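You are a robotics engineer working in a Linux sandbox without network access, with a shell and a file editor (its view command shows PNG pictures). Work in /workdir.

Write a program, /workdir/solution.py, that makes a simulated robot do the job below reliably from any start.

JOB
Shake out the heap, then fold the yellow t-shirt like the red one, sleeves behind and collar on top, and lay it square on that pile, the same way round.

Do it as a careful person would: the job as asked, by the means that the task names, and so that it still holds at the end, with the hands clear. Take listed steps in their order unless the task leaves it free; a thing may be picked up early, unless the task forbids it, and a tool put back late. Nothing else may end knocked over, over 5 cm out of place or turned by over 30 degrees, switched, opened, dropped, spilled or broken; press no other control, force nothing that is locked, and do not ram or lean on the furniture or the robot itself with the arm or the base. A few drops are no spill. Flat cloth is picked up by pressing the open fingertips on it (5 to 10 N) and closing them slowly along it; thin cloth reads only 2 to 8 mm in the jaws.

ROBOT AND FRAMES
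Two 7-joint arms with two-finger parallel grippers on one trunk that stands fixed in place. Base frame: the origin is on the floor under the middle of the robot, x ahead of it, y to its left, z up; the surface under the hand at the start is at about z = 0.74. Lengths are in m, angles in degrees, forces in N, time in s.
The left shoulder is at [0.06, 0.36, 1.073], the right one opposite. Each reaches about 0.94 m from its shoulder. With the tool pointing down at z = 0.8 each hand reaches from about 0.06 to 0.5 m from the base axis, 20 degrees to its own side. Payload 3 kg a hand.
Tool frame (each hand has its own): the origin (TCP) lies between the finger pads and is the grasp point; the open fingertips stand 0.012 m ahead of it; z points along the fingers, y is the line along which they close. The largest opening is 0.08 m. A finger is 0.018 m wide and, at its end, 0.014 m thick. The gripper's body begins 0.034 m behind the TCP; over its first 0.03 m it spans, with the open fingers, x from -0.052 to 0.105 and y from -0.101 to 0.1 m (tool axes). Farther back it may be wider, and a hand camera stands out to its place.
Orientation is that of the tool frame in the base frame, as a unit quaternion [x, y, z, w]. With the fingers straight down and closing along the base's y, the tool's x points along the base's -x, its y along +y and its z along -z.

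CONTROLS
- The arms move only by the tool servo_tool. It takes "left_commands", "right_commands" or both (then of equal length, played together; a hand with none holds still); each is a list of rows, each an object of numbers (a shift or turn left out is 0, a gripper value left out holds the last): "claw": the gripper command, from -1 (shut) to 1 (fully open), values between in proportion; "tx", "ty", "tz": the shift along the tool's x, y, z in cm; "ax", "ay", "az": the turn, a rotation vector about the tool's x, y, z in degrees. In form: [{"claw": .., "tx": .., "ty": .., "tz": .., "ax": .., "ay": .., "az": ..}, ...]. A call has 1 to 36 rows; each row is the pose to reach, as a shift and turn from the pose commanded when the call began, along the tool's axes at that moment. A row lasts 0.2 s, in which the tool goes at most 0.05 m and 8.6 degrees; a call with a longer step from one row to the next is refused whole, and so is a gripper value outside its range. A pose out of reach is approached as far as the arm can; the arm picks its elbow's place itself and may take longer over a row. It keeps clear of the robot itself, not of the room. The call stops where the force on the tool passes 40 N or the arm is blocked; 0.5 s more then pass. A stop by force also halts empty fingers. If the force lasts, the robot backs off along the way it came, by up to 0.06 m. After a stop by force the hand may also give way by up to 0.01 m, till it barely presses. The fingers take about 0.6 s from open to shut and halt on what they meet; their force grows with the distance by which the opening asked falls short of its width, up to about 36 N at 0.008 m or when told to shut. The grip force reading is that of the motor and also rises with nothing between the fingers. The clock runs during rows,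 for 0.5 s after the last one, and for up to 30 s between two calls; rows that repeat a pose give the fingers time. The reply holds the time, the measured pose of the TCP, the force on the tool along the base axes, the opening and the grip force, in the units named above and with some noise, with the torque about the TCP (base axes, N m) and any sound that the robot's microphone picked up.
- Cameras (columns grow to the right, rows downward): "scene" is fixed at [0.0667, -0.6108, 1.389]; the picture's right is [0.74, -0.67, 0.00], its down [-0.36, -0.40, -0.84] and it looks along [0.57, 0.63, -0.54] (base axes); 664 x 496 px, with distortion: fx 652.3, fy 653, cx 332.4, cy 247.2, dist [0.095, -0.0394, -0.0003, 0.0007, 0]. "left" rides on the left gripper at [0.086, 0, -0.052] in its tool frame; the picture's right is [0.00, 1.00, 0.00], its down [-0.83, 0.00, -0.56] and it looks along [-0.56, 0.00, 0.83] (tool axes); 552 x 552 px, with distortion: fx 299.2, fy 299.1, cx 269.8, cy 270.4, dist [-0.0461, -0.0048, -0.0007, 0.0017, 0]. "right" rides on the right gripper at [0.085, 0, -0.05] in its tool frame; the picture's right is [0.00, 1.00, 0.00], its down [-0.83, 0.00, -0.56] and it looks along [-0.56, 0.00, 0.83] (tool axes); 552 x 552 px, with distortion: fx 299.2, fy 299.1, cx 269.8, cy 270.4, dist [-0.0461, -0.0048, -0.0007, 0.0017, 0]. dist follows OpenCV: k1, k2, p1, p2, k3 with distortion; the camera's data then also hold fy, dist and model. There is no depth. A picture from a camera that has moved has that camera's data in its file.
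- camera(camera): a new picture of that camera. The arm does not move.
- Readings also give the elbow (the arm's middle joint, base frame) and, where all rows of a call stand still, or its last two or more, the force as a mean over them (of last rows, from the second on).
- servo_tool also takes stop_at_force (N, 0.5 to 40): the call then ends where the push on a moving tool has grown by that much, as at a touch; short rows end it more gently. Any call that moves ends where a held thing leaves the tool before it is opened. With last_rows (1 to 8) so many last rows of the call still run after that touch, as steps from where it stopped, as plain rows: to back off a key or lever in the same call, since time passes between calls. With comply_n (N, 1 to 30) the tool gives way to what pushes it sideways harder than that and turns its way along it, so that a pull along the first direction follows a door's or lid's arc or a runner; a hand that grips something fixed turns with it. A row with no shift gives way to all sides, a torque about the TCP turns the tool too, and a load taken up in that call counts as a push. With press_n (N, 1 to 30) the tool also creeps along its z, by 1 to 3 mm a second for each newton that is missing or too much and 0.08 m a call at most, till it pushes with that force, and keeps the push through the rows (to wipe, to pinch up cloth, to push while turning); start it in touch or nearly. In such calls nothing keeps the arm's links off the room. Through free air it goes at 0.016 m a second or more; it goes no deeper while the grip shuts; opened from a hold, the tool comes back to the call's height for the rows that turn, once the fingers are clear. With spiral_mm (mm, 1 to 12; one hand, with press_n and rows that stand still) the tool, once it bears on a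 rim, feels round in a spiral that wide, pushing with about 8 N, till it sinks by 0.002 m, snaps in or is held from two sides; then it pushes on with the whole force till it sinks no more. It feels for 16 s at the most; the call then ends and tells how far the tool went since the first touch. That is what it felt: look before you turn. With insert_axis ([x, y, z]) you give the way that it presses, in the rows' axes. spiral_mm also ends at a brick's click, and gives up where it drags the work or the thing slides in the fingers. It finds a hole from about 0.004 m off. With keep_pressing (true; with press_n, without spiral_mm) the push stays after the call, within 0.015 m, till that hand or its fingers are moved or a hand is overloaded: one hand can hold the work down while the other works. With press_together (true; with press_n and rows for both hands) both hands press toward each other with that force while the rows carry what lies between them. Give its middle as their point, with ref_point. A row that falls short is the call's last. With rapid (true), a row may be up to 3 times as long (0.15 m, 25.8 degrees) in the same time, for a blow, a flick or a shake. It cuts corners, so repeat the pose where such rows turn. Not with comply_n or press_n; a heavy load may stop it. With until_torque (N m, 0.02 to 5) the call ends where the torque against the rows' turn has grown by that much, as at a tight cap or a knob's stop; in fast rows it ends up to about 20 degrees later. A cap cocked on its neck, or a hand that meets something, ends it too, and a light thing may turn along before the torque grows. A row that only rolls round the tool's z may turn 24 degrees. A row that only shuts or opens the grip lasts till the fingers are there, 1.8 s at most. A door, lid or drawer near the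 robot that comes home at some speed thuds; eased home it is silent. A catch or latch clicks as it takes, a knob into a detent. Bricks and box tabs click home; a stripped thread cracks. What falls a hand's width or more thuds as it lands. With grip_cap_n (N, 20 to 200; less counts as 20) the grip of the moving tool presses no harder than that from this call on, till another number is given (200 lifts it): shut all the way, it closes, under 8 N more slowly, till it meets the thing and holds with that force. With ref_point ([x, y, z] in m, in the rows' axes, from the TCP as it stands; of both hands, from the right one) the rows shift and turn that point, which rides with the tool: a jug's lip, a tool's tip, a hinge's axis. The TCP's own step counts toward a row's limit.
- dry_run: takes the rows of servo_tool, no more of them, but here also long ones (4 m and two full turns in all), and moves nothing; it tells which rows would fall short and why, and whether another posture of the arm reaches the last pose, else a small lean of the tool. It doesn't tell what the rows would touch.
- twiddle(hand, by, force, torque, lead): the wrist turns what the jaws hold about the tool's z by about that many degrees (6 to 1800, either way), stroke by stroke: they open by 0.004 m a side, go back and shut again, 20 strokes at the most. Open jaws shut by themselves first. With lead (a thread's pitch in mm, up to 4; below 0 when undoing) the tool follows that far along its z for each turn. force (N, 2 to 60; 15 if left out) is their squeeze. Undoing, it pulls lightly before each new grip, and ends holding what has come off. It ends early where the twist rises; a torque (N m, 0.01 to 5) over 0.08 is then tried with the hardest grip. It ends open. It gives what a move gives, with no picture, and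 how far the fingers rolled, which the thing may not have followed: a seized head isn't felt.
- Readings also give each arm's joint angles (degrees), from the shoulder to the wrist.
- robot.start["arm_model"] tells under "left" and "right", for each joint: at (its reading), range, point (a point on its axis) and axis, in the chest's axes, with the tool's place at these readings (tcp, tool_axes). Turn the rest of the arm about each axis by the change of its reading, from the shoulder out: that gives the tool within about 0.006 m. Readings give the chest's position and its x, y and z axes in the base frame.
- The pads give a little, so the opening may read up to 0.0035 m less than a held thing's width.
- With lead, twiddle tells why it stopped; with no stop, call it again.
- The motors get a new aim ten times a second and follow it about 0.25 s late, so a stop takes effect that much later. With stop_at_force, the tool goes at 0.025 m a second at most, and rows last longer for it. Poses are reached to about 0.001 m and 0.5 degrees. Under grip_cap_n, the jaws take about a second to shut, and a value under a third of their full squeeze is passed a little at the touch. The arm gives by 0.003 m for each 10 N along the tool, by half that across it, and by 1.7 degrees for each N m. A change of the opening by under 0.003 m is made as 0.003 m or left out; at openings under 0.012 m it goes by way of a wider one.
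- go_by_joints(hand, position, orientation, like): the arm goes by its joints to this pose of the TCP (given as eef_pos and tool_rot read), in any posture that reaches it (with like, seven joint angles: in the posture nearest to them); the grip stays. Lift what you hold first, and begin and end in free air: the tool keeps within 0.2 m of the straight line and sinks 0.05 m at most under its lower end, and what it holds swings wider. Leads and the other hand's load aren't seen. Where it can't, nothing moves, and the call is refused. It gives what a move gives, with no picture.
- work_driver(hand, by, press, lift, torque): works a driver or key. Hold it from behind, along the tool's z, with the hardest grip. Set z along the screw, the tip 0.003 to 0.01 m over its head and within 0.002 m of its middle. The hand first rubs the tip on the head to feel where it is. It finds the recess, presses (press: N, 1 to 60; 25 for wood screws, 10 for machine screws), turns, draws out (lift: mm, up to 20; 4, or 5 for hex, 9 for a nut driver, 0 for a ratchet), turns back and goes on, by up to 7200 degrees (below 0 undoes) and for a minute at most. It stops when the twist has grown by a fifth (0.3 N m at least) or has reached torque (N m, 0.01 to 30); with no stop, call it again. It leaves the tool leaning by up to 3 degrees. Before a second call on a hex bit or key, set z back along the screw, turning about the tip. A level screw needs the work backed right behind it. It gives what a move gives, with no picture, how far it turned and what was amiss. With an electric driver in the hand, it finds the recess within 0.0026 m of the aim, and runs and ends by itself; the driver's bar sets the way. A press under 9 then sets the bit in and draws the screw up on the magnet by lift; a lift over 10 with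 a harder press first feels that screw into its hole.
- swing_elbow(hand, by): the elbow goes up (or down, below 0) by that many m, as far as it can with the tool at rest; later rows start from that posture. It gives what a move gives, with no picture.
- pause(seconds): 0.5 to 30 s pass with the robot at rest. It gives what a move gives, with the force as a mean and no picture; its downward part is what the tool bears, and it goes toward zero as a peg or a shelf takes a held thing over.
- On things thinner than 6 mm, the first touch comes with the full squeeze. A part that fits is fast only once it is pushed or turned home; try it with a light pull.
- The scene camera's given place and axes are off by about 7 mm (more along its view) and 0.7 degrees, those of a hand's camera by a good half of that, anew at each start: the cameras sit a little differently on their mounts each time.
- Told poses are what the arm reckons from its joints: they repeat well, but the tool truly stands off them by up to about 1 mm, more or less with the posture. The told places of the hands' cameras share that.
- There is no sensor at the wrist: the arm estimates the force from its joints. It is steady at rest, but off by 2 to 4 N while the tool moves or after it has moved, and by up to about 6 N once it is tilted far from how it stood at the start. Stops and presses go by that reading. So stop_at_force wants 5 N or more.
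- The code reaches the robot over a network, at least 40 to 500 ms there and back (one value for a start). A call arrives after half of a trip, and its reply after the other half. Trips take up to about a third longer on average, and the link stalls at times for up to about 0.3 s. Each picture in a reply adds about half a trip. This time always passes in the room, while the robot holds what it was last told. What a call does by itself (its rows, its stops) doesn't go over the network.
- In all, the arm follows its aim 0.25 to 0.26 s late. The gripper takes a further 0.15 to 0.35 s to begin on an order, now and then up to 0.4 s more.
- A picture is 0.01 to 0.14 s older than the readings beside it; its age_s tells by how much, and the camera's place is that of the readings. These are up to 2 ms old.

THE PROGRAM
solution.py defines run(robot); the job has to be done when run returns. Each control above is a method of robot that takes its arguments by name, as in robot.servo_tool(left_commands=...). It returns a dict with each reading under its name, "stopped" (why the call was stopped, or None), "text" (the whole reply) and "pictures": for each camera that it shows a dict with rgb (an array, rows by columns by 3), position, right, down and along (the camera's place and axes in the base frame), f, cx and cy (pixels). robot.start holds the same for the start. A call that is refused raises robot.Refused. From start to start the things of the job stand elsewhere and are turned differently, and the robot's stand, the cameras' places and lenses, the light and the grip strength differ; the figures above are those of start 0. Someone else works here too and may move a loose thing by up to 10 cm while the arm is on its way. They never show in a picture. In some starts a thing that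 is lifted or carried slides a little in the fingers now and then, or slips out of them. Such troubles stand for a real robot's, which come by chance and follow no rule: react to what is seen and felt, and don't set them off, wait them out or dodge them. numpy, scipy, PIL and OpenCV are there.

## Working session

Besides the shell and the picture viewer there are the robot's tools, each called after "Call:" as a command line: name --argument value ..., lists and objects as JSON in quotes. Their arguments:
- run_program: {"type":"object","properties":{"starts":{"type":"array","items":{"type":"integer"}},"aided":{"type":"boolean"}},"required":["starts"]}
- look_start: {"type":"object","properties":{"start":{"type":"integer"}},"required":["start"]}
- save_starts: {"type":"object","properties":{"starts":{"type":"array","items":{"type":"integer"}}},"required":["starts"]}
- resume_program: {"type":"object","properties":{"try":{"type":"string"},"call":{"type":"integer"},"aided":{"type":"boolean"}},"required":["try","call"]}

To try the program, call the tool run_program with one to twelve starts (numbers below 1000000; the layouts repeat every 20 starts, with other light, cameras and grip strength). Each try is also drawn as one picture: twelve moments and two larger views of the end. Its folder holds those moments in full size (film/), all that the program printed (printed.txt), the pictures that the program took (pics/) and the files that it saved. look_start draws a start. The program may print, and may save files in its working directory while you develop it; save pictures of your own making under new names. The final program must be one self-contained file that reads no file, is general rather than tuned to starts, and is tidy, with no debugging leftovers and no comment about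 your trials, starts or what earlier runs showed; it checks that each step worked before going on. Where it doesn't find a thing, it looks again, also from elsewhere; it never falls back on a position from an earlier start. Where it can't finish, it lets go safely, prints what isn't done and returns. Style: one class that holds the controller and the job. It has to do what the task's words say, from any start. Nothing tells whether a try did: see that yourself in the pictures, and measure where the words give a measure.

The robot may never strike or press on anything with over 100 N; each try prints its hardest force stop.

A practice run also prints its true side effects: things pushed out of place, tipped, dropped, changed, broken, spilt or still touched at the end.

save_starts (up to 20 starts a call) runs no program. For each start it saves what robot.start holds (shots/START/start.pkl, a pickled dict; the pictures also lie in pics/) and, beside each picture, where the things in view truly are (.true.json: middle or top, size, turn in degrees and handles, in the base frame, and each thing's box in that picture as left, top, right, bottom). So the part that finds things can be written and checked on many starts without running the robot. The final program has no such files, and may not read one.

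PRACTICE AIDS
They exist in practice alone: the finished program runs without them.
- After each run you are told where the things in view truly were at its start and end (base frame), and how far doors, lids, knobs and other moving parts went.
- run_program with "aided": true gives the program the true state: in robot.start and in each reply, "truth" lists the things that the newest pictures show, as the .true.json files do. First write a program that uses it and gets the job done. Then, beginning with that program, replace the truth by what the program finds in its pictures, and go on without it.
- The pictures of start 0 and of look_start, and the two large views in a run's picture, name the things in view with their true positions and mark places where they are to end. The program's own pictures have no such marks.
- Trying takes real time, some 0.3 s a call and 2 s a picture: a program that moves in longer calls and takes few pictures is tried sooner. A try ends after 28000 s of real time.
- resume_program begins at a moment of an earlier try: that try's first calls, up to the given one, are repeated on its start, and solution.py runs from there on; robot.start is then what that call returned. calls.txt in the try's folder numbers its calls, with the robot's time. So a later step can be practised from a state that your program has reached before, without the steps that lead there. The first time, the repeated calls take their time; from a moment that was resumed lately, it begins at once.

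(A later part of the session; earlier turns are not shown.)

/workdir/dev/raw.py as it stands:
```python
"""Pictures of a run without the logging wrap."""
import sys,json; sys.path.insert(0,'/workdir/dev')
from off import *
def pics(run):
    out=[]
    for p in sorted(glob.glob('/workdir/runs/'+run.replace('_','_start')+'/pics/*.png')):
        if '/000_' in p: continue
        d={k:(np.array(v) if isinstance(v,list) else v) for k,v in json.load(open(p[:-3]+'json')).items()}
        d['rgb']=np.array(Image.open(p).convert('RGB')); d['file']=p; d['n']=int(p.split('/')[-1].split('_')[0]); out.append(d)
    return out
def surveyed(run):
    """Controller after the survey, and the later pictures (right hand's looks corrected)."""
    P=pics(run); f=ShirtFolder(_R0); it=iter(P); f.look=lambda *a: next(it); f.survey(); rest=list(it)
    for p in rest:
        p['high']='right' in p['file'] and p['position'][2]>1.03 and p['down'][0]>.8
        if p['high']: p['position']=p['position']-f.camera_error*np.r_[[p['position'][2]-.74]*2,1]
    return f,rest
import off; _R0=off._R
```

```bash
cd /workdir; sed -n 420,890p solution.py
```

```text
    def neckline(self, picture, neck, axis, height, play=0.005):
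        """The contrast of the deep front neckline below a collar, up to play aside; the axis points down the shirt."""
        cos, sin = direction(np.linspace(-55, 55, 70))
        arc = neck + np.outer(0.06 * sin, across(axis)) - np.outer(0.065 * (1 - cos), axis)
        return max(self.seam(picture, arc + depth * axis + aside * across(axis), (-0.004, 0.004), height)
                   for depth in np.arange(0.056, 0.081, 0.004) for aside in np.linspace(-play, play, 7))

    # ---------------------------------------------------------------- gripping

    def pinch(self, grips, mask, opening, thickness=0.005):
        """Press the open fingertips on the cloth and shut them; tells whether all hands hold it.

        A grip has at, yaw, lean and draw, the way that the jaws' middle goes while they shut.
        """
        claw = self.claw(opening)
        centre = np.mean([grip["at"] for grip in grips.values()], axis=0)
        ways = {h: [self.rest(h)] for h in HANDS}
        for hand, grip in grips.items():
            apart = 0.03 * unit(grip["at"] - centre)
            ways[hand] = [dict(at=self.over(grip["at"] + apart, 0.18), yaw=grip["yaw"], lean=grip["lean"], claw=claw),
                          dict(at=self.over(grip["at"], thickness + 0.07)),
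                          dict(at=self.over(grip["at"], thickness + 0.025))]
        self.go(ways)
        hand = next(iter(grips))
        if self.has_moved(hand, mask, "yellow", thickness, grips[hand]["at"], 0.045):
            self.go({h: [dict(at=self.place(h) + [0, 0, 0.1])] for h in grips})
            return False
        touch = {h: [dict(at=self.over(grip["at"], thickness + 0.0125))] for h, grip in grips.items()}
        self.move(touch, step=0.01, settle=0)
        commands = {}
        for hand, grip in grips.items():
            draw = Rotation.from_quat(self.state[hand + "_tool_rot"]).inv().apply([*grip["draw"], 0.0]) * 100.0
            commands[hand + "_commands"] = [dict(claw=claw)] * 8 + [
                dict(claw=claw + (SHUT - claw) * min(1.0, (i + 1) / 5), az=0.3 * (-1) ** i,
                     tx=draw[0] * min(1.0, i / 5) + 0.03 * (-1) ** i, ty=draw[1] * min(1.0, i / 5)) for i in range(8)]
        self.state.update(self.robot.servo_tool(**commands, press_n=8))
        if all(self.holds(h) for h in grips):
            return True
        self.let_go(grips)
        return False

    @staticmethod
    def edge_grip(edge, inward, inset, opening, yaw, lean=(0.0, 0.0)):
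        """A grip whose inner finger stays put while the outer one sweeps the cloth's edge up to it."""
        return dict(at=edge + inward * (inset - opening / 2), yaw=yaw, lean=lean, draw=inward * (opening / 2 - 0.002))

    def let_go(self, hands, wipe=(0.0, 0.0), opening=0.034, unhook=False):
        """Open the fingers, stroke the cloth's edge down along the plane vector wipe, and rise.

        To unhook, the fingertips turn toward each other as they rise, out of any fold that lies round them.
        """
        path = ((0, 0.001, 0), (0, 0.002, 0), (0, 0.003, 0), (0.5, 0.003, 0), (1, 0.007, 0),
                (1, 0.03, 0.5), (1, 0.06, 1), (1, 0.12, 1))
        ways = {h: [] for h in hands}
        for share, rise, inward in path:
            for hand in hands:
                shift, lean = share * np.asarray(wipe), self.lean[hand]
                if unhook:
                    shift = shift + (0.0, -0.016 * inward * SIDE[hand])
                    lean = lean + (13.0 * share, -15.0 * inward * SIDE[hand])
                ways[hand].append(dict(at=self.place(hand) + [*shift, rise], lean=lean, claw=self.claw(opening)))
        if not self.move(ways, step=0.049, settle=0):
            self.back_off(hands)

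    def put_down(self):
        """Lower whatever the fingers are shut on to the table, clear of its edges, and let it go."""
        hands = [h for h in HANDS if self.state[h + "_finger_gap"] < 0.02]
        if hands:
            ways = {}
            for hand in hands:
                x, y, z = self.place(hand)
                spot = (np.clip(x, self.near + 0.2, self.near + 0.4), np.clip(y, self.middle - 0.2, self.middle + 0.17))
                ways[hand] = [dict(at=[*spot, max(z, TABLE_Z + 0.15)]), dict(at=self.over(spot, 0.08), lean=(0, 0))]
            self.move(ways, step=0.048)
            self.let_go(hands)

    # --------------------------------------------------------------- spreading

    def carry(self, hands, stations, span, **options):
        """Move the hands as the ends of a level line through stations: its middle, height and heading."""
        return self.move({h: [dict(at=self.over((x, y) + SIDE[h] * span / 2 * direction(line), height),
                                   yaw=line - 90.0 - SIDE[h] * 90.0, lean=(0, 0))
                              for x, y, height, line in stations] for h in hands}, **options)

    def pull_taut(self, station, widest):
        """Part the hands till the cloth between them pulls; gives the span at which it just hangs straight."""
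        free = self.carry(HANDS, [station], widest, step=0.01, settle=0, stop_at_force=6)
        return norm(self.place("left") - self.place("right")) - (0.0 if free else 0.012)

    def spread(self, points, mask, lay):
        """Take the cloth at a point for each hand, pull it taut, shake it and lay it down dragging.

        Held by the hem it is laid "outward" or, after a quarter turn, "sideways"; held anywhere else, "inward".
        Gives where the held corners came to lie, or None.
        """
        hands = list(points)
        chord = points["left"] - points["right"] if len(hands) == 2 else np.array([0.0, 0.3])
        line, span = wrap(heading(chord), 90.0), norm(chord)
        opening = 0.04
        grips = {h: dict(at=points[h], yaw=line - 90.0 - SIDE[h] * 90.0, lean=(0, 0), draw=(0, 0)) for h in hands}
        if lay != "inward":
            inward = across(unit(chord)) * np.sign((self.grid[mask].mean(0) - points["left"]) @ across(chord))
            opening = 0.031
            grips = {h: self.edge_grip(points[h] - 0.0156 * inward, inward, 0.026, opening, grips[h]["yaw"])
                     for h in hands}
        self.get_ready(left=ELBOW_UP, right=ELBOW_UP if lay == "inward" and span > 0.24 else ELBOW_OUT)
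        if not self.pinch(grips, mask, opening):
            return None
        x, y = self.near + 0.2, self.middle
        start = np.mean([points[h] - SIDE[h] * chord / 2 for h in hands], axis=0)
        lift = np.linspace([*start, 0.12, line], [x, y, 0.43, 90.0], 4)
        ok = self.carry(hands, lift, span - 0.005, step=0.08, settle=0)
        if ok and len(hands) == 2:
            span = self.pull_taut((x, y, 0.43, 90.0), 0.5 if lay == "inward" else 0.305)
        shake = [(x, y, z, 90.0) for z in (0.51, 0.40, 0.51, 0.40, 0.45)]
        ok = ok and self.carry(hands, shake, span, step=0.14, settle=0)
        if lay == "inward":
            wipe, y = (0.0, 0.0), min(y, self.left - 0.03 - span / 2)
            stations = [(self.near + ahead, y, z, 90.0)
                        for ahead, z in ((0.40, 0.43), (0.39, 0.37), (0.12, 0.07), (0.06, 0.03))]
        elif lay == "outward":
            wipe, first = (0.03, 0.0), max(self.near - 0.06, 0.23)
            stations = [(first, y, 0.41, 90.0), (first, y, 0.33, 90.0),
                        (self.near + 0.322, y, 0.07, 90.0), (self.near + 0.422, y, 0.024, 90.0)]
        else:
            wipe, x = (0.0, 0.03), min(self.near + 0.24, 0.56)
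            stations = [*np.linspace([x, y, 0.45, 90.0], [x, -0.21, 0.42, 180.0], 4),
                        (x, -0.08, 0.08, 180.0), (x, 0.0, 0.024, 180.0)]
        if not (ok and self.carry(hands, stations, span, step=0.07)):
            self.put_down()
            return None
        released = [self.place(h)[:2] + wipe for h in hands]
        self.let_go(hands, wipe, 0.04)
        return released

    def can_take(self, hand, point):
        inside = self.near + 0.012 < point[0] < self.far - 0.1
        clear = point[1] > self.middle - (0.24 if point[0] > self.near + 0.25 else 0.36)
        return inside and clear and self.lean_to_reach(hand, self.over(point, 0.014), most=18) is not None

    def arms_pass(self, points):
        """Whether each hand keeps to its own side of the other arm."""
        for hand, other in (HANDS, HANDS[::-1]):
            arm, offset = points[other] - self.shoulder[other][:2], points[hand] - self.shoulder[other][:2]
            if offset @ arm < arm @ arm and SIDE[hand] * offset @ across(unit(arm)) < 0.07:
                return False
        chord = points["left"] - points["right"]
        return norm(chord) > (0.16 if chord[1] > 0.11 else 0.25)

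    def share_out(self, pair, inset, line=90.0):
        """Give each hand one of two corners, the left one that farther along line if it can; None if out of reach."""
        spots = [corner["at"] + inset * corner["inward"] for corner in pair]
        spots.sort(key=lambda at: -at @ direction(line))
        for hands in (HANDS, HANDS[::-1]):
            points = {h: spots[hands.index(h)] for h in HANDS}
            if self.arms_pass(points) and all(self.can_take(h, at) for h, at in points.items()):
                return points
        return None

    def guess_grips(self, corners, inset, released, both):
        """Corners that are likely to open the cloth: far apart, and one or both far from where it was held last."""
        def promise(pair):
            hung = (min if both else max)(abs(corner["at"][0] - released[0][0]) for corner in pair) if released else 0.0
            return norm(pair[0]["at"] - pair[1]["at"]) + 0.05 * sum(corner["sharp"] for corner in pair) + 2.0 * hung

        pairs = sorted(((a, b) for i, a in enumerate(corners) for b in corners[:i]), key=promise, reverse=True)
        return next(filter(None, (self.share_out(pair, inset) for pair in pairs[:4])), None)

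    def single_grip(self, mask, corners, inset):
        """The most outlying corner that a hand can take, or else the cloth's nearest part."""
        points = self.grid[mask]
        centre = points.mean(0)
        spots = [corner["at"] + inset * corner["inward"] for corner in corners]
        spots.sort(key=lambda at: -norm(at - centre))
        spots.append(points[np.argmin(np.linalg.norm(points - (self.near + 0.2, self.middle), axis=1))])
        for at in spots:
            hand = "left" if at[1] > self.middle else "right"
            if self.can_take(hand, at):
                return {hand: at}
        raise RuntimeError("the yellow shirt is out of reach")

    def lay_flat(self):
        """Spread the shirt till it lies flat on its front, the collar toward the robot."""
        lays, released, misses, turned = ["inward"], None, 0, False
        for _ in range(20):
            picture, mask = self.see_shirt()
            shirt = self.flat_shirt(mask)
            if shirt:
                neck = shirt["neck"] + 0.05 * shirt["axis"]
                if self.neckline(self.look(neck, 0.26), shirt["neck"], shirt["axis"], 0.005) < 0.033:
                    return {**shirt, "turned": turned}
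                released = [shirt["neck"] + shirt["length"] * shirt["axis"] + side * across(shirt["axis"])
                            for side in (0.16, -0.16)]
            corners = self.corners(mask)
            hem = None if lays[-2:] == ["outward"] * 2 and not shirt else self.find_hem(picture, mask, corners)
            if not hem and (shirt or lays[-1] == "sideways"):
                hem = [max(corners, key=lambda corner: 0.03 * corner["sharp"] - norm(corner["at"] - at))
                       for at in released]
                if max(norm(corner["at"] - at) for corner, at in zip(hem, released)) > 0.07:
                    hem = None
            inset = 0.022 + 0.008 * min(misses, 2)
            points = hem and self.share_out(hem, inset, 0.0 if lays[-1] == "sideways" else 90.0)
            lay = "inward" if not points else "sideways" if shirt else "outward"
            points = points or self.guess_grips(corners, inset, released, both=lays[-1] == "outward")
            if not points or misses > 2:
                points, lay = self.single_grip(mask, corners, inset), "inward"
            try:
                result = self.spread(points, mask, lay)
            except RuntimeError:
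                result = None
            if result:
                lays.append(lay)
                released, misses, turned = result, 0, lay == "sideways" or turned and lay == "outward"
            else:
                misses += 1
        raise RuntimeError("the shirt does not come to lie flat")

    # ----------------------------------------------------------------- folding

    def flap(self, folds, mask, inset, rise, end, lean=0.0, thickness=0.005):
        """Carry edges of the cloth in an arc to their targets. folds: hand -> (edge, target, yaw)."""
        opening = inset + 0.005
        ways, grips = {}, {}
        for hand, (edge, target, yaw) in folds.items():
            way, radius = unit(target - edge), norm(target - edge) / 2 - inset
            grips[hand] = self.edge_grip(edge, way, inset, opening, yaw, (0.0, -SIDE[hand] * lean))
            ways[hand] = [dict(at=self.over((edge + target) / 2 - way * radius * direction(angle)[0],
                                            0.016 + end * angle / 180 + rise * radius * direction(angle)[1]),
                               lean=grips[hand]["lean"]) for angle in range(30, 181, 30)]
        if self.pinch(grips, mask, opening, thickness):
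            self.go(ways, step=0.045 if len(folds) == 2 else 0.03)
            if not all(self.holds(h) for h in folds):
                raise RuntimeError("the cloth slipped out of the fingers")
            self.let_go(folds, 0.04 * way, 0.027, unhook=len(folds) == 2)

    def fold_side(self, hand, shirt, mask, part):
        """Fold one side's "hem" or "sleeve" in over the back, or tuck in a "tip" that sticks out.

        Tells whether there was anything to do. Sleeves spring back a little and so are folded deeper, the more
        on a shirt that was turned over, where they lie doubled on top.
        """
        neck, axis, out = shirt["neck"], shirt["axis"], SIDE[hand] * across(shirt["axis"])
        stations = {"hem": [shirt["length"] - 0.04], "sleeve": [0.135, 0.145], "tip": np.linspace(0.05, 0.23, 19)}[part]
        reach = np.abs(self.sides(mask, neck, axis, stations)[:, int(hand == "left")])
        station, width = stations[reach.argmax()], reach.max() - 0.003
        fold = self.pile_size[1] / 2 + 0.001
        if part == "tip":
            fold = np.abs(self.sides(mask, neck, axis, [0.25, 0.28])[:, int(hand == "left")]).mean()
            needed, inset, target = width > fold + 0.02, min(width - fold, 0.03), station * axis
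        elif part == "sleeve":
            needed, inset = width > fold + 0.045, 0.03
            target = 0.11 * axis + (2 * (fold - (0.008 if shirt["turned"] else 0.003)) - width) * out
        else:
            needed, inset, target = width > fold + 0.04, 0.03, station * axis + (2 * fold - width) * out
        if needed:
            edge = neck + station * axis + width * out
            self.flap({hand: (edge, neck + target, heading(axis))}, mask, inset, 0.85, 0.012)
        return needed

    def fold_sides(self, shirt):
        """Fold both sides in over the back, first at the hem and then at the sleeves."""
        self.get_ready(right=ELBOW_UP)
        for _ in range(7):
            _, mask = self.see_shirt()
            if norm(np.mean(self.neck_points(mask, shirt["neck"], shirt["axis"]), axis=0) - shirt["neck"]) > 0.025:
                raise RuntimeError("the shirt has shifted")
            for part in ("hem", "sleeve", "tip"):
                folded = [self.fold_side(hand, shirt, mask, part) for hand in HANDS]
                if any(folded):
                    break
            else:
                return

    def check_shape(self, picture, height, lengths, slack, taper=0.035):
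        """Measure the folded shirt; make sure that it has the pile's width, such a length and straight sides."""
        shape = self.oblong(self.cloth_mask(picture, height))
        excess = shape["limits"] - self.pile_size[1] / 2
        if not (-0.005 - slack < np.median(excess.sum(1)) < 0.025 + slack
                and lengths[0] - slack < shape["length"] < lengths[1] + slack):
            raise RuntimeError("the fold has not the size of the pile")
        if (excess.max(0) - np.median(excess, axis=0)).max() > 0.013 + slack or np.ptp(excess.sum(1)) > taper + slack:
            raise RuntimeError("the fold is not square")
        return shape

    def fold_across(self, slack):
        """Carry the collar end over the hem, which brings the front up."""
        for _ in range(4):
            picture, mask = self.see_shirt(0.012)
            if self.oblong(mask)["length"] < 0.39:
                lengths = self.pile_size[0] + np.array([-0.008, 0.036])
                return self.check_shape(picture, PACKET_HEIGHT, lengths, slack + 0.005)
            strip = self.check_shape(picture, 0.012, (0.39, 0.47), slack + 0.002, taper=0.055)
            axis = direction(strip["heading"])
            neck = strip["centre"] - strip["length"] / 2 * axis
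            folds = {h: (neck + 0.015 * axis + SIDE[h] * 0.07 * across(axis),
                         neck + (2 * self.pile_size[0] + 0.044) * axis + SIDE[h] * 0.073 * across(axis),
                         strip["heading"] - SIDE[h] * 90.0) for h in HANDS}
            self.get_ready(left=ELBOW_UP, right=ELBOW_OUT)
            self.flap(folds, mask, 0.036, 0.6, 0.018, lean=8.0, thickness=0.008)
        raise RuntimeError("the collar end cannot be picked up")

    # ---------------------------------------------------------------- stacking

    def push_pose(self, centre, angle, side, gap, height):
        """The right hand with its open fingertips beside the pile, to push it to the left (1) or the right (-1)."""
        way, lean = side * across(direction(angle)), 12.0 if side > 0 else 27.0
        cos, sin = direction(lean)
        behind = self.pile_size[1] / 2 + 0.011 + gap + 0.009 * cos + 0.012 * sin
        return dict(at=self.over(centre - behind * way, height + 0.012 * cos + 0.009 * sin),
                    yaw=angle - side * 90.0, lean=lean * way, claw=OPEN)

    def push_pile(self, mask, goal, angle):
        """Steer the pile to a place, always pushing square to its side."""
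        (start, turned), side = self.pile, np.sign(goal[1] - self.pile[0][1])
        ends = sorted([(start[1], start[0], turned), (goal[1], goal[0], angle)])
        y, x, angles = np.transpose(ends)
        course = CubicHermiteSpline(y, x, -np.tan(np.radians(angles)))
        poses = [(np.array([course(at), at]), -np.degrees(np.arctan(course(at, 1))))
                 for at in np.linspace(start[1], goal[1], 2 + int(abs(goal[1] - start[1]) / 0.04))]
        self.go({"right": [self.push_pose(*poses[0], side, 0.025, height) for height in (0.18, 0.075)]})
        if self.has_moved("right", mask, *self.pile_top(), start, 0.15):
            return
        self.home = self.home or self.pile
        approach = [self.push_pose(*poses[0], side, gap, 0.003) for gap in (0.025, 0.008)]
        if self.move({"right": approach}, step=0.018, settle=0):
            self.move({"right": [self.push_pose(*pose, side, 0.0, 0.003) for pose in poses[1:]]}, step=0.0105)
        back = np.r_[-side * across(direction(self.yaw["right"] + side * 90.0)), 0.0]
        self.pile = (self.place("right")[:2] - 0.11 * back[:2], angle)
        self.go({"right": [dict(at=self.place("right") + 0.02 * back + [0, 0, 0.01]),
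                           dict(at=self.place("right") + 0.03 * back + [0, 0, 0.15])]}, step=0.048, settle=0)

    def slide_pile(self, goal, angle, tolerance, run_up):
        """Slide the pile to a place; where it is too near to be steered, it is first backed off by run_up."""
        self.get_ready(right=ELBOW_UP)
        for _ in range(8):
            picture, mask = self.see_pile()
            miss, turn = np.abs(goal - self.pile[0]), abs(angle - self.pile[1])
            if miss.max() < tolerance and turn < 300.0 * tolerance:
                return picture
            if miss[1] > 3.0 * miss[0] + 0.005 * turn:
                self.push_pile(mask, goal, angle)
            else:
                self.push_pile(mask, goal + (0.0, run_up), angle)
        raise RuntimeError("the pile does not slide to its place")

    def fetch_pile(self, packet):
        """Slide the pile in front of the folded shirt, where both hands reach it."""
        goal = packet["centre"] - (packet["length"] / 2 + 0.165) * direction(packet["heading"])
        self.slide_pile(np.array([max(goal[0], self.near + 0.055), goal[1]]), packet["heading"], 0.022, -0.22)

    def take_packet(self):
        """Take the folded shirt by the corners of its fold; gives the picture that it was found in."""
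        for _ in range(4):
            picture, mask = self.see_shirt(0.015)
            packet = self.oblong(mask)
            axis, asides = direction(packet["heading"]), [SIDE[h] * 0.07 for h in HANDS]
            depths = self.sides(mask, packet["centre"], across(axis), asides)[:, 1]
            grips = {h: self.edge_grip(packet["centre"] + aside * across(axis) - depth * axis, axis, 0.028, 0.036,
                                       packet["heading"] - SIDE[h] * 90.0, (0.0, -SIDE[h] * 8.0))
                     for h, aside, depth in zip(HANDS, asides, depths)}
            self.get_ready(left=ELBOW_UP, right=ELBOW_OUT)
            if self.pinch(grips, mask, 0.036, 0.012):
                return picture
        raise RuntimeError("the folded shirt cannot be picked up")

    def pile_creep(self):
        """How far the pile has been dragged along by the shirt, as the hands' cameras see its near end."""
        creeps = []
        for hand in HANDS:
            end = self.grid[self.largest(self.colours(self.picture(hand), PILE_HEIGHT - 0.008)["red"])]
            if len(end) > 100:
                creeps.append(np.percentile((self.pile[0] - end) @ direction(self.pile[1]), 99) - self.pile_size[0] / 2)
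        creeps = [creep for creep in creeps if -0.012 < creep < 0.04]
        return float(np.mean(creeps)) if creeps else 0.0

    def stack(self):
        """Lift the folded shirt by its fold and draw it onto the pile, following the pile where that gives way."""
        pile = self.oblong(self.cloth_mask(self.take_packet(), PILE_HEIGHT, "red"))
        self.pile, way = (pile["centre"], pile["heading"]), direction(pile["heading"])
        half = norm(self.place("left") - self.place("right")) / 2 + 0.002

        def above(hand, ahead, height):
            at = self.pile[0] + (ahead - self.pile_size[0] / 2) * way + SIDE[hand] * half * across(way)
            return dict(at=self.over(at, PILE_HEIGHT + height), yaw=self.pile[1] - SIDE[hand] * 90.0,
                        lean=(0.0, -SIDE[hand] * 8.0))

        self.go({h: [dict(at=self.place(h) + [0.0, 0.0, 0.05]), dict(at=self.place(h) + [-0.03, 0.0, 0.09]),
                     above(h, 0.21, 0.105), above(h, 0.13, 0.105), above(h, 0.045, 0.05)] for h in HANDS}, step=0.03)
        self.pile = (self.pile[0] - self.pile_creep() * way, self.pile[1])
        self.go({h: [above(h, 0.022, 0.04), above(h, 0.013, 0.026)] for h in HANDS}, step=0.02)
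        self.let_go(HANDS, opening=0.04)

    def check_stack(self, slack):
        """Make sure that the shirt covers the pile, neatly folded and with its collar on top."""
        self.stacked = False
        picture, height = self.look(self.pile[0], 0.36), PILE_HEIGHT + PACKET_HEIGHT - 0.004
        packet = self.check_shape(picture, height, self.pile_size[0] + np.array([-0.004, 0.024]), slack + 0.002)
        way = direction(packet["heading"])
        red = self.grid[self.colours(picture, PILE_HEIGHT)["red"]] - packet["centre"]
        beyond = (np.abs(red @ np.c_[way, across(way)]) - np.divide(self.pile_size, 2)).max(1)
        if np.count_nonzero((beyond > 0.022 + slack) & (beyond < 0.1)) > 25:
            raise RuntimeError("the shirt does not lie square on the pile")
        neck = packet["centre"] + packet["length"] / 2 * way
        if self.neckline(picture, neck, -way, height + 0.004, 0.015 + slack) < 0.045 - slack:
            raise RuntimeError("the collar does not show in the middle")
        self.stacked = True

    def uncover_pile(self):
        """Lift a badly laid shirt from the pile, back to the work place."""
        for _ in range(4):
            mask = self.cloth_mask(self.look(self.pile[0], 0.36), PILE_HEIGHT + 0.012)
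            points = self.grid[cv2.erode(mask.astype(np.uint8), np.ones((11, 11), np.uint8)) > 0]
            distance = np.linalg.norm(points - self.pile[0], axis=1)
            if not (distance < 0.095).any():
                return
            self.get_ready(right=ELBOW_UP)
            grip = dict(at=points[distance.argmin()], yaw=0.0, lean=(0, 0), draw=(0, 0))
            if self.pinch({"right": grip}, mask, 0.04, PILE_HEIGHT + 0.01):
                first, last = ((self.near + 0.36, self.middle + aside) for aside in (0.07, -0.17))
                self.move({"right": [dict(at=self.over(at, height)) for at, height in
                                     ((grip["at"], 0.42), (first, 0.42), (first, 0.26), (last, 0.05))]}, step=0.07)
                self.let_go(["right"])
        raise RuntimeError("the shirt lies badly on the pile")

    # --------------------------------------------------------------------- job

    def restore_pile(self):
        """Have the pile where it stood at first, with nothing on it but a neatly folded shirt."""
        if self.pile is None:
            self.survey()
            self.see_pile()
        elif not self.stacked:
            self.uncover_pile()
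        if self.home:
            self.slide_pile(*self.home, 0.021, 0.22)
            self.home = None

    def finish(self, slack):
        """Do what is left of the job; slack widens the tolerances."""
        self.restore_pile()
        if not self.stacked:
            self.fold_sides(self.lay_flat())
            self.fetch_pile(self.fold_across(slack))
            self.stack()
            self.check_stack(slack)
            self.restore_pile()
        self.check_stack(slack + 0.004)

    def succeeds(self, step, *arguments):
        """Run a step; after a failure the hands let go."""
        try:
            step(*arguments)
            return True
        except (RuntimeError, ValueError, self.robot.Refused) as trouble:
            print("Trouble:", trouble)
            self.put_down()
            return False

    def do_job(self):
        if any(self.succeeds(self.finish, slack) for slack in (0.0, 0.0, 0.003, 0.006, 0.012)):
            print("Done: the yellow t-shirt lies folded on the pile.")
        else:
            print("Not done: the yellow t-shirt does not lie neatly folded on the pile.")
            if not self.succeeds(self.restore_pile):
                print("Not done: the pile may not stand where it stood.")
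        self.move({h: [dict(at=self.place(h) + [0, 0, 0.03]), self.rest(h)] for h in HANDS})


def run(robot):
    ShirtFolder(robot).do_job()
```

```bash
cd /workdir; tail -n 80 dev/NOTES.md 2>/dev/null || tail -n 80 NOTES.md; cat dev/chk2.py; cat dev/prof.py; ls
```

```text
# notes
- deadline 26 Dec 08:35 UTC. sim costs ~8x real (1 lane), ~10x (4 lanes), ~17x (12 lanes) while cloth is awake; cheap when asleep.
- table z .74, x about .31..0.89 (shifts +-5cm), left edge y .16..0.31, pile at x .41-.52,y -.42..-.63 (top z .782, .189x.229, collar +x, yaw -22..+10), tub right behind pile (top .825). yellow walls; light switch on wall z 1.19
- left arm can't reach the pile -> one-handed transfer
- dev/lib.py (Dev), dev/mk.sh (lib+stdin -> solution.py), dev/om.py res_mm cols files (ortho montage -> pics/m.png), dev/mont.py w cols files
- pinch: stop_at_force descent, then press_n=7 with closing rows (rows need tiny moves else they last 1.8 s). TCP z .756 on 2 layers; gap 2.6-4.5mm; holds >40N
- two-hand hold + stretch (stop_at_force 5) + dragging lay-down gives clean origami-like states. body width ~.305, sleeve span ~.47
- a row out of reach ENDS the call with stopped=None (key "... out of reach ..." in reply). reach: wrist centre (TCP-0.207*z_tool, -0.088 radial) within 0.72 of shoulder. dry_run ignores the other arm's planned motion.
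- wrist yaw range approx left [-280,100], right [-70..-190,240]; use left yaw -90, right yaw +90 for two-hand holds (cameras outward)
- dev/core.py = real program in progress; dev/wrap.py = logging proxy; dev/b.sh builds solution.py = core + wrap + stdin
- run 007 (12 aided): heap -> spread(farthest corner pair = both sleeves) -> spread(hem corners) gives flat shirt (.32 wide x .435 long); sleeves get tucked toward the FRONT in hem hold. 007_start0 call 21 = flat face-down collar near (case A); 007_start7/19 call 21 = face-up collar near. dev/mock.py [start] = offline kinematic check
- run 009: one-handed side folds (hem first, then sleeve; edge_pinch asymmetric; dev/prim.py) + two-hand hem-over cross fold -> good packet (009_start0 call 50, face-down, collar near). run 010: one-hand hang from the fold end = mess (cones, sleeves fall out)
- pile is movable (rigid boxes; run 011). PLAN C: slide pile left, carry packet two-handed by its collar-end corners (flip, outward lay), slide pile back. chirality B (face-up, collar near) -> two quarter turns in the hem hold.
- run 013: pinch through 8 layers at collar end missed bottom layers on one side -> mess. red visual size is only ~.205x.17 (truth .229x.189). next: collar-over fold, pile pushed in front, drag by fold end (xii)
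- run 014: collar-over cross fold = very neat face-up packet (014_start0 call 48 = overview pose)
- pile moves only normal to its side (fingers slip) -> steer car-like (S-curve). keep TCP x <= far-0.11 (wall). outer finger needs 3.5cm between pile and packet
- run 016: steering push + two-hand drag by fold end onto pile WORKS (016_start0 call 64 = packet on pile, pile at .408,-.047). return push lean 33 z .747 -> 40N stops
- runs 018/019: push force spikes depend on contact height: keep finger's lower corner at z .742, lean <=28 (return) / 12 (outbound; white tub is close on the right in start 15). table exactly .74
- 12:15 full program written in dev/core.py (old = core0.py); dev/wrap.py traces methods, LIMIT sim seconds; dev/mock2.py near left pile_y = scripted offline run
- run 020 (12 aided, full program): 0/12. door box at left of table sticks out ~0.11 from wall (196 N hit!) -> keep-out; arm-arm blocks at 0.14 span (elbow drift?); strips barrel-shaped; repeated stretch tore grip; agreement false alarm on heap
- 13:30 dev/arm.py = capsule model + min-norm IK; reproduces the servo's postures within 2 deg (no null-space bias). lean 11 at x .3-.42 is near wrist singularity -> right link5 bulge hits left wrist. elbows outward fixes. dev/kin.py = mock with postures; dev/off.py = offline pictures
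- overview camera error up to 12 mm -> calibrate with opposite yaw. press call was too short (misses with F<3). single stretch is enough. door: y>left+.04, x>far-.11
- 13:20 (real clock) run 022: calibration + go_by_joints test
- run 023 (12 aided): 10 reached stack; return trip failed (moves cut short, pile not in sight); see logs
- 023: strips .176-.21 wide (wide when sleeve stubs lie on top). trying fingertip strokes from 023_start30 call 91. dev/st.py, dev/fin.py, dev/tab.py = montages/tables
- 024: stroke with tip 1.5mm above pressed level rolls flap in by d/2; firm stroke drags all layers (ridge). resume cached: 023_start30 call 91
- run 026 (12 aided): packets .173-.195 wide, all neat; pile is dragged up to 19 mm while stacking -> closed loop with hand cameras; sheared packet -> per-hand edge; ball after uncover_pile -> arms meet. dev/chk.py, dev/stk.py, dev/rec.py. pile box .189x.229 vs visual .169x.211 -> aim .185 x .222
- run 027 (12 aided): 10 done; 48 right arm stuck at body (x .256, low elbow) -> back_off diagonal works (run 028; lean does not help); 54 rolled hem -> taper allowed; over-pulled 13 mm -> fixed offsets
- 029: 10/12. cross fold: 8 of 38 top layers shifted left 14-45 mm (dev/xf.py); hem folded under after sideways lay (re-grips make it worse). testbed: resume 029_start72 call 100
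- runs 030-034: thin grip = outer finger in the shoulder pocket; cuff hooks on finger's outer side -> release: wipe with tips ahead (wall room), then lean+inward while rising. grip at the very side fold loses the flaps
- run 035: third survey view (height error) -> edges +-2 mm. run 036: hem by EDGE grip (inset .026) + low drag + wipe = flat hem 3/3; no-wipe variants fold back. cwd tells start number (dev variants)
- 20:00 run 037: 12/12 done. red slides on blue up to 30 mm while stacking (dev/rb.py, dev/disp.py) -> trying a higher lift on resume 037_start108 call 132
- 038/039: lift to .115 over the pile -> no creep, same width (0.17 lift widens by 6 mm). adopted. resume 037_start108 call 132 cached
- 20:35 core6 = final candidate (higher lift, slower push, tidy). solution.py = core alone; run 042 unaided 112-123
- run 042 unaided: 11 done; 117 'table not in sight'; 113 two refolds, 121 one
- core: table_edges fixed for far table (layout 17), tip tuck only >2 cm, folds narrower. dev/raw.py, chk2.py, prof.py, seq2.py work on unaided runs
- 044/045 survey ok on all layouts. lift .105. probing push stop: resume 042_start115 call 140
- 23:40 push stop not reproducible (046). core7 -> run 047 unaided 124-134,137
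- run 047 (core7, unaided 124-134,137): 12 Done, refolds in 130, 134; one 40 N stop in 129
"""chk2.py run -> packet before and after stacking in unaided lanes; montage of the after pictures"""
import sys; sys.path.insert(0,'/workdir/dev')
from raw import *
T=[]; E=[]
def tile(f,p,c,label,h=.06):
    g=np.stack(np.meshgrid(c[0]+np.linspace(.16,-.16,320),c[1]+np.linspace(.14,-.14,280),indexing='ij'),-1)
    t=f.top_view(p,h,g).clip(0,255).astype('u1'); cv2.putText(t,label,(5,20),0,.6,(255,255,255),2); return t
for d in sorted(glob.glob(f'/workdir/runs/{sys.argv[1]}_start*'),key=lambda d:int(d.split('start')[1])):
    k=d.split('start')[1]; f,P=surveyed(f'{sys.argv[1]}_{k}')
    try: pile=f.oblong(f.cloth_mask(P[0],PILE_HEIGHT,'red'))
    except RuntimeError: continue
    f.pile_size=(pile['length'],float(np.median(pile['limits'].sum(1)))); w=f.pile_size[1]
    def desc(s):
        ex=s['limits']-w/2
        return 'len %.0f wid+ %.0f max %.0f bump %.0f ptp %.0f'%tuple(1000*np.array([s['length'],np.median(ex.sum(1)),ex.sum(1).max(),(ex.max(0)-np.median(ex,axis=0)).max(),np.ptp(ex.sum(1))]))
    for i in range(2,len(P)-1):
        if 'left' in P[i-1]['file'] and 'right' in P[i]['file'] and P[i]['n']-P[i-1]['n']==1 and not P[i]['high']:
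            b=[p for p in P[:i] if p['high']][-1]; a=P[i+1]
            s0=f.oblong(f.cloth_mask(b,PACKET_HEIGHT)); s1=f.oblong(f.cloth_mask(a,.06))
            print(k,a['n'],'pile %.0fx%.0f'%(f.pile_size[0]*1000,w*1000),'| before',desc(s0),'| after',desc(s1)); T.append(tile(f,a,s1['centre'],f"{k}:{a['n']}"))
    try:
        s=f.oblong(f.cloth_mask(P[-1],.06)); print(k,'   end',desc(s)); E.append(tile(f,P[-1],s['centre'],k))
    except RuntimeError: pass
for L,nm in ((T,'m'),(E,'e')):
    while len(L)%5: L.append(L[0]*0)
    Image.fromarray(np.vstack([np.hstack(L[i:i+5]) for i in range(0,len(L),5)])).save(f'/workdir/pics/{nm}.png')
"""prof.py run... -> widths along the strip, the packet and the stacked packet"""
import sys; sys.path.insert(0,'/workdir/dev')
from raw import *
def prof(f,p,h,n):
    m=f.cloth_mask(p,h); s=f.oblong(m); L=s['length']
    return L,np.diff(f.sides(m,s['centre'],direction(s['heading']),np.linspace(-L/2+(.04 if n>6 else .015),L/2-(.02 if n>6 else .035),n)),axis=1)[:,0]*1000
for run in sys.argv[1:]:
  R={0:[],1:[]}
  for d in sorted(glob.glob(f'/workdir/runs/{run}_start*'),key=lambda d:int(d.split('start')[1])):
    k=d.split('start')[1]; f,P=surveyed(f'{run}_{k}'); t=int(int(k)%20 not in (0,1,2,3,4,6,9,13,14,17))
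    for i in range(2,len(P)-1):
        if 'left' in P[i-1]['file'] and 'right' in P[i]['file'] and P[i]['n']-P[i-1]['n']==1 and not P[i]['high']:
            O=[p for p in P[:i] if p['high'] and p['position'][2]>1.28]
            a,b,c=prof(f,O[-3],.012,9),prof(f,O[-1],.018,5),prof(f,P[i+1],.06,5)
            row=np.r_[a[0]*1000,a[1],b[0]*1000,b[1],c[0]*1000,c[1]]; R[t].append(row)
            fm=lambda r:' '.join(('| L%.0f' if j in (0,10,16) else '%.0f')%v for j,v in enumerate(r))
            print(k,t,fm(row))
  for t in R:
    if R[t]: print('mean',run,t,fm(np.mean(R[t],0))); print('  sd',run,t,fm(np.std(R[t],0)))
NOTES.md
dev
pics
runs
shots
solution.py
start0
```

```bash
cd /workdir; ls runs | tail -n 30; ls runs/047_start125; cat runs/047_start125/printed.txt; python dev/prof.py 047; python dev/chk2.py 047
```

```text
044_start1005
044_start1006
044_start1007
044_start1008
044_start1009
044_start1010
044_start1011
045_start1012
045_start1013
045_start1014
045_start1015
045_start1016
045_start1017
045_start1018
045_start1019
045_start1037
045_start1057
046_start115
047_start124
047_start125
047_start126
047_start127
047_start128
047_start129
047_start130
047_start131
047_start132
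047_start133
047_start134
047_start137
calls.txt
film
film.png
pics
printed.txt
solution.py
Done: the yellow t-shirt lies folded on the pile.
124 0 | L432 174 180 182 188 186 188 184 174 164 | L246 172 188 180 172 158 | L232 188 188 184 180 176
125 1 | L436 172 170 168 174 168 168 176 176 174 | L241 182 184 182 186 177 | L238 179 183 183 182 187
126 0 | L443 172 174 174 176 176 180 180 176 168 | L240 182 180 176 174 162 | L229 180 180 178 178 172
127 1 | L444 176 172 172 172 170 170 158 156 148 | L223 186 182 180 172 162 | L219 183 189 185 181 177
128 1 | L442 174 176 172 170 170 168 168 156 146 | L223 182 186 182 176 162 | L221 174 184 190 180 178
129 0 | L444 190 192 188 190 192 192 192 186 178 | L234 204 199 191 189 183 | L235 193 198 192 196 192
130 1 | L442 176 176 174 174 174 172 170 166 158 | L238 166 187 178 176 166 | L234 180 189 188 192 193
131 1 | L442 172 170 170 172 174 172 170 168 160 | L236 186 184 178 168 166 | L229 181 184 179 177 175
132 1 | L442 176 172 172 172 172 170 166 160 154 | L225 178 178 178 168 176 | L221 173 177 171 169 179
133 0 | L436 178 180 178 180 184 186 182 176 170 | L227 188 190 182 176 168 | L226 182 188 184 184 180
134 0 | L438 188 188 188 190 194 192 192 182 174 | L221 186 198 192 192 186 | L219 193 197 199 201 199
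134 0 | L432 184 182 178 176 178 182 174 168 162 | L242 172 178 178 174 170 | L235 165 181 185 187 187
137 0 | L440 173 175 175 179 183 185 177 169 155 | L232 179 182 176 168 167 | L217 182 183 184 185 181
mean 047 0 | L438 180 182 180 183 185 186 183 176 167 | L234 184 188 182 178 171 | L228 183 188 187 187 184
  sd 047 0 | L4 7 6 5 6 6 4 6 6 7 | L8 10 8 6 8 9 | L7 9 7 6 8 9
mean 047 1 | L442 174 173 171 172 171 170 168 164 157 | L231 180 184 180 174 168 | L227 178 184 183 180 181
  sd 047 1 | L2 2 2 2 1 2 2 5 7 9 | L7 7 3 2 6 6 | L7 4 4 6 7 6
124 139 pile 211x171 | before len 242 wid+ 9 max 19 bump 7 ptp 28 | after len 232 wid+ 14 max 18 bump 3 ptp 10
124    end len 232 wid+ 18 max 22 bump 3 ptp 12
125 173 pile 214x173 | before len 239 wid+ 7 max 11 bump 5 ptp 11 | after len 238 wid+ 10 max 12 bump 1 ptp 4
125    end len 240 wid+ 10 max 13 bump 2 ptp 5
126 138 pile 209x170 | before len 239 wid+ 2 max 10 bump 4 ptp 20 | after len 229 wid+ 8 max 10 bump 1 ptp 8
126    end len 230 wid+ 8 max 10 bump 2 ptp 6
127 169 pile 211x171 | before len 222 wid+ 5 max 13 bump 5 ptp 26 | after len 219 wid+ 11 max 19 bump 4 ptp 14
127    end len 221 wid+ 14 max 19 bump 3 ptp 10
128 169 pile 211x171 | before len 222 wid+ 9 max 13 bump 5 ptp 24 | after len 221 wid+ 11 max 19 bump 7 ptp 14
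128    end len 223 wid+ 13 max 19 bump 9 ptp 12
129 142 pile 216x175 | before len 233 wid+ 14 max 28 bump 8 ptp 20 | after len 235 wid+ 21 max 25 bump 3 ptp 8
129    end len 229 wid+ 22 max 27 bump 3 ptp 10
130 283 pile 210x171 | before len 236 wid+ 5 max 16 bump 7 ptp 22 | after len 234 wid+ 18 max 23 bump 3 ptp 9
130    end len 232 wid+ 21 max 22 bump 2 ptp 5
131 173 pile 211x171 | before len 234 wid+ 3 max 15 bump 7 ptp 22 | after len 229 wid+ 8 max 16 bump 5 ptp 12
131    end len 232 wid+ 11 max 18 bump 4 ptp 12
132 168 pile 209x168 | before len 222 wid+ 6 max 10 bump 3 ptp 14 | after len 221 wid+ 5 max 9 bump 3 ptp 9
132    end len 220 wid+ 6 max 10 bump 2 ptp 10
133 135 pile 211x173 | before len 225 wid+ 3 max 19 bump 9 ptp 26 | after len 226 wid+ 11 max 17 bump 3 ptp 9
133    end len 224 wid+ 11 max 16 bump 4 ptp 8
134 142 pile 210x170 | before len 220 wid+ 22 max 28 bump 4 ptp 14 | after len 219 wid+ 29 max 31 bump 3 ptp 6
134 279 pile 210x170 | before len 240 wid+ 4 max 8 bump 3 ptp 8 | after len 235 wid+ 15 max 19 bump 4 ptp 12
134    end len 230 wid+ 21 max 22 bump 5 ptp 11
137 137 pile 208x170 | before len 230 wid+ 5 max 14 bump 6 ptp 20 | after len 217 wid+ 14 max 15 bump 2 ptp 5
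137    end len 217 wid+ 12 max 16 bump 3 ptp 6
```

```bash
cd /workdir; sed -i 's/2 \* self.pile_size\[0\] + 0.044/2 * self.pile_size[0] + 0.037/; s/(0.008 if shirt\["turned"\] else 0.003)/(0.008 if shirt["turned"] else 0.005)/' dev/core.py; diff dev/core.py dev/core7.py; cp dev/core.py dev/core8.py; cp dev/core.py solution.py; python -c "import ast;ast.parse(open('solution.py').read())"
```

```text
672c672
<             target = 0.11 * axis + (2 * (fold - (0.008 if shirt["turned"] else 0.005)) - width) * out
---
>             target = 0.11 * axis + (2 * (fold - (0.008 if shirt["turned"] else 0.003)) - width) * out
716c716
<                          neck + (2 * self.pile_size[0] + 0.037) * axis + SIDE[h] * 0.073 * across(axis),
---
>                          neck + (2 * self.pile_size[0] + 0.044) * axis + SIDE[h] * 0.073 * across(axis),
```

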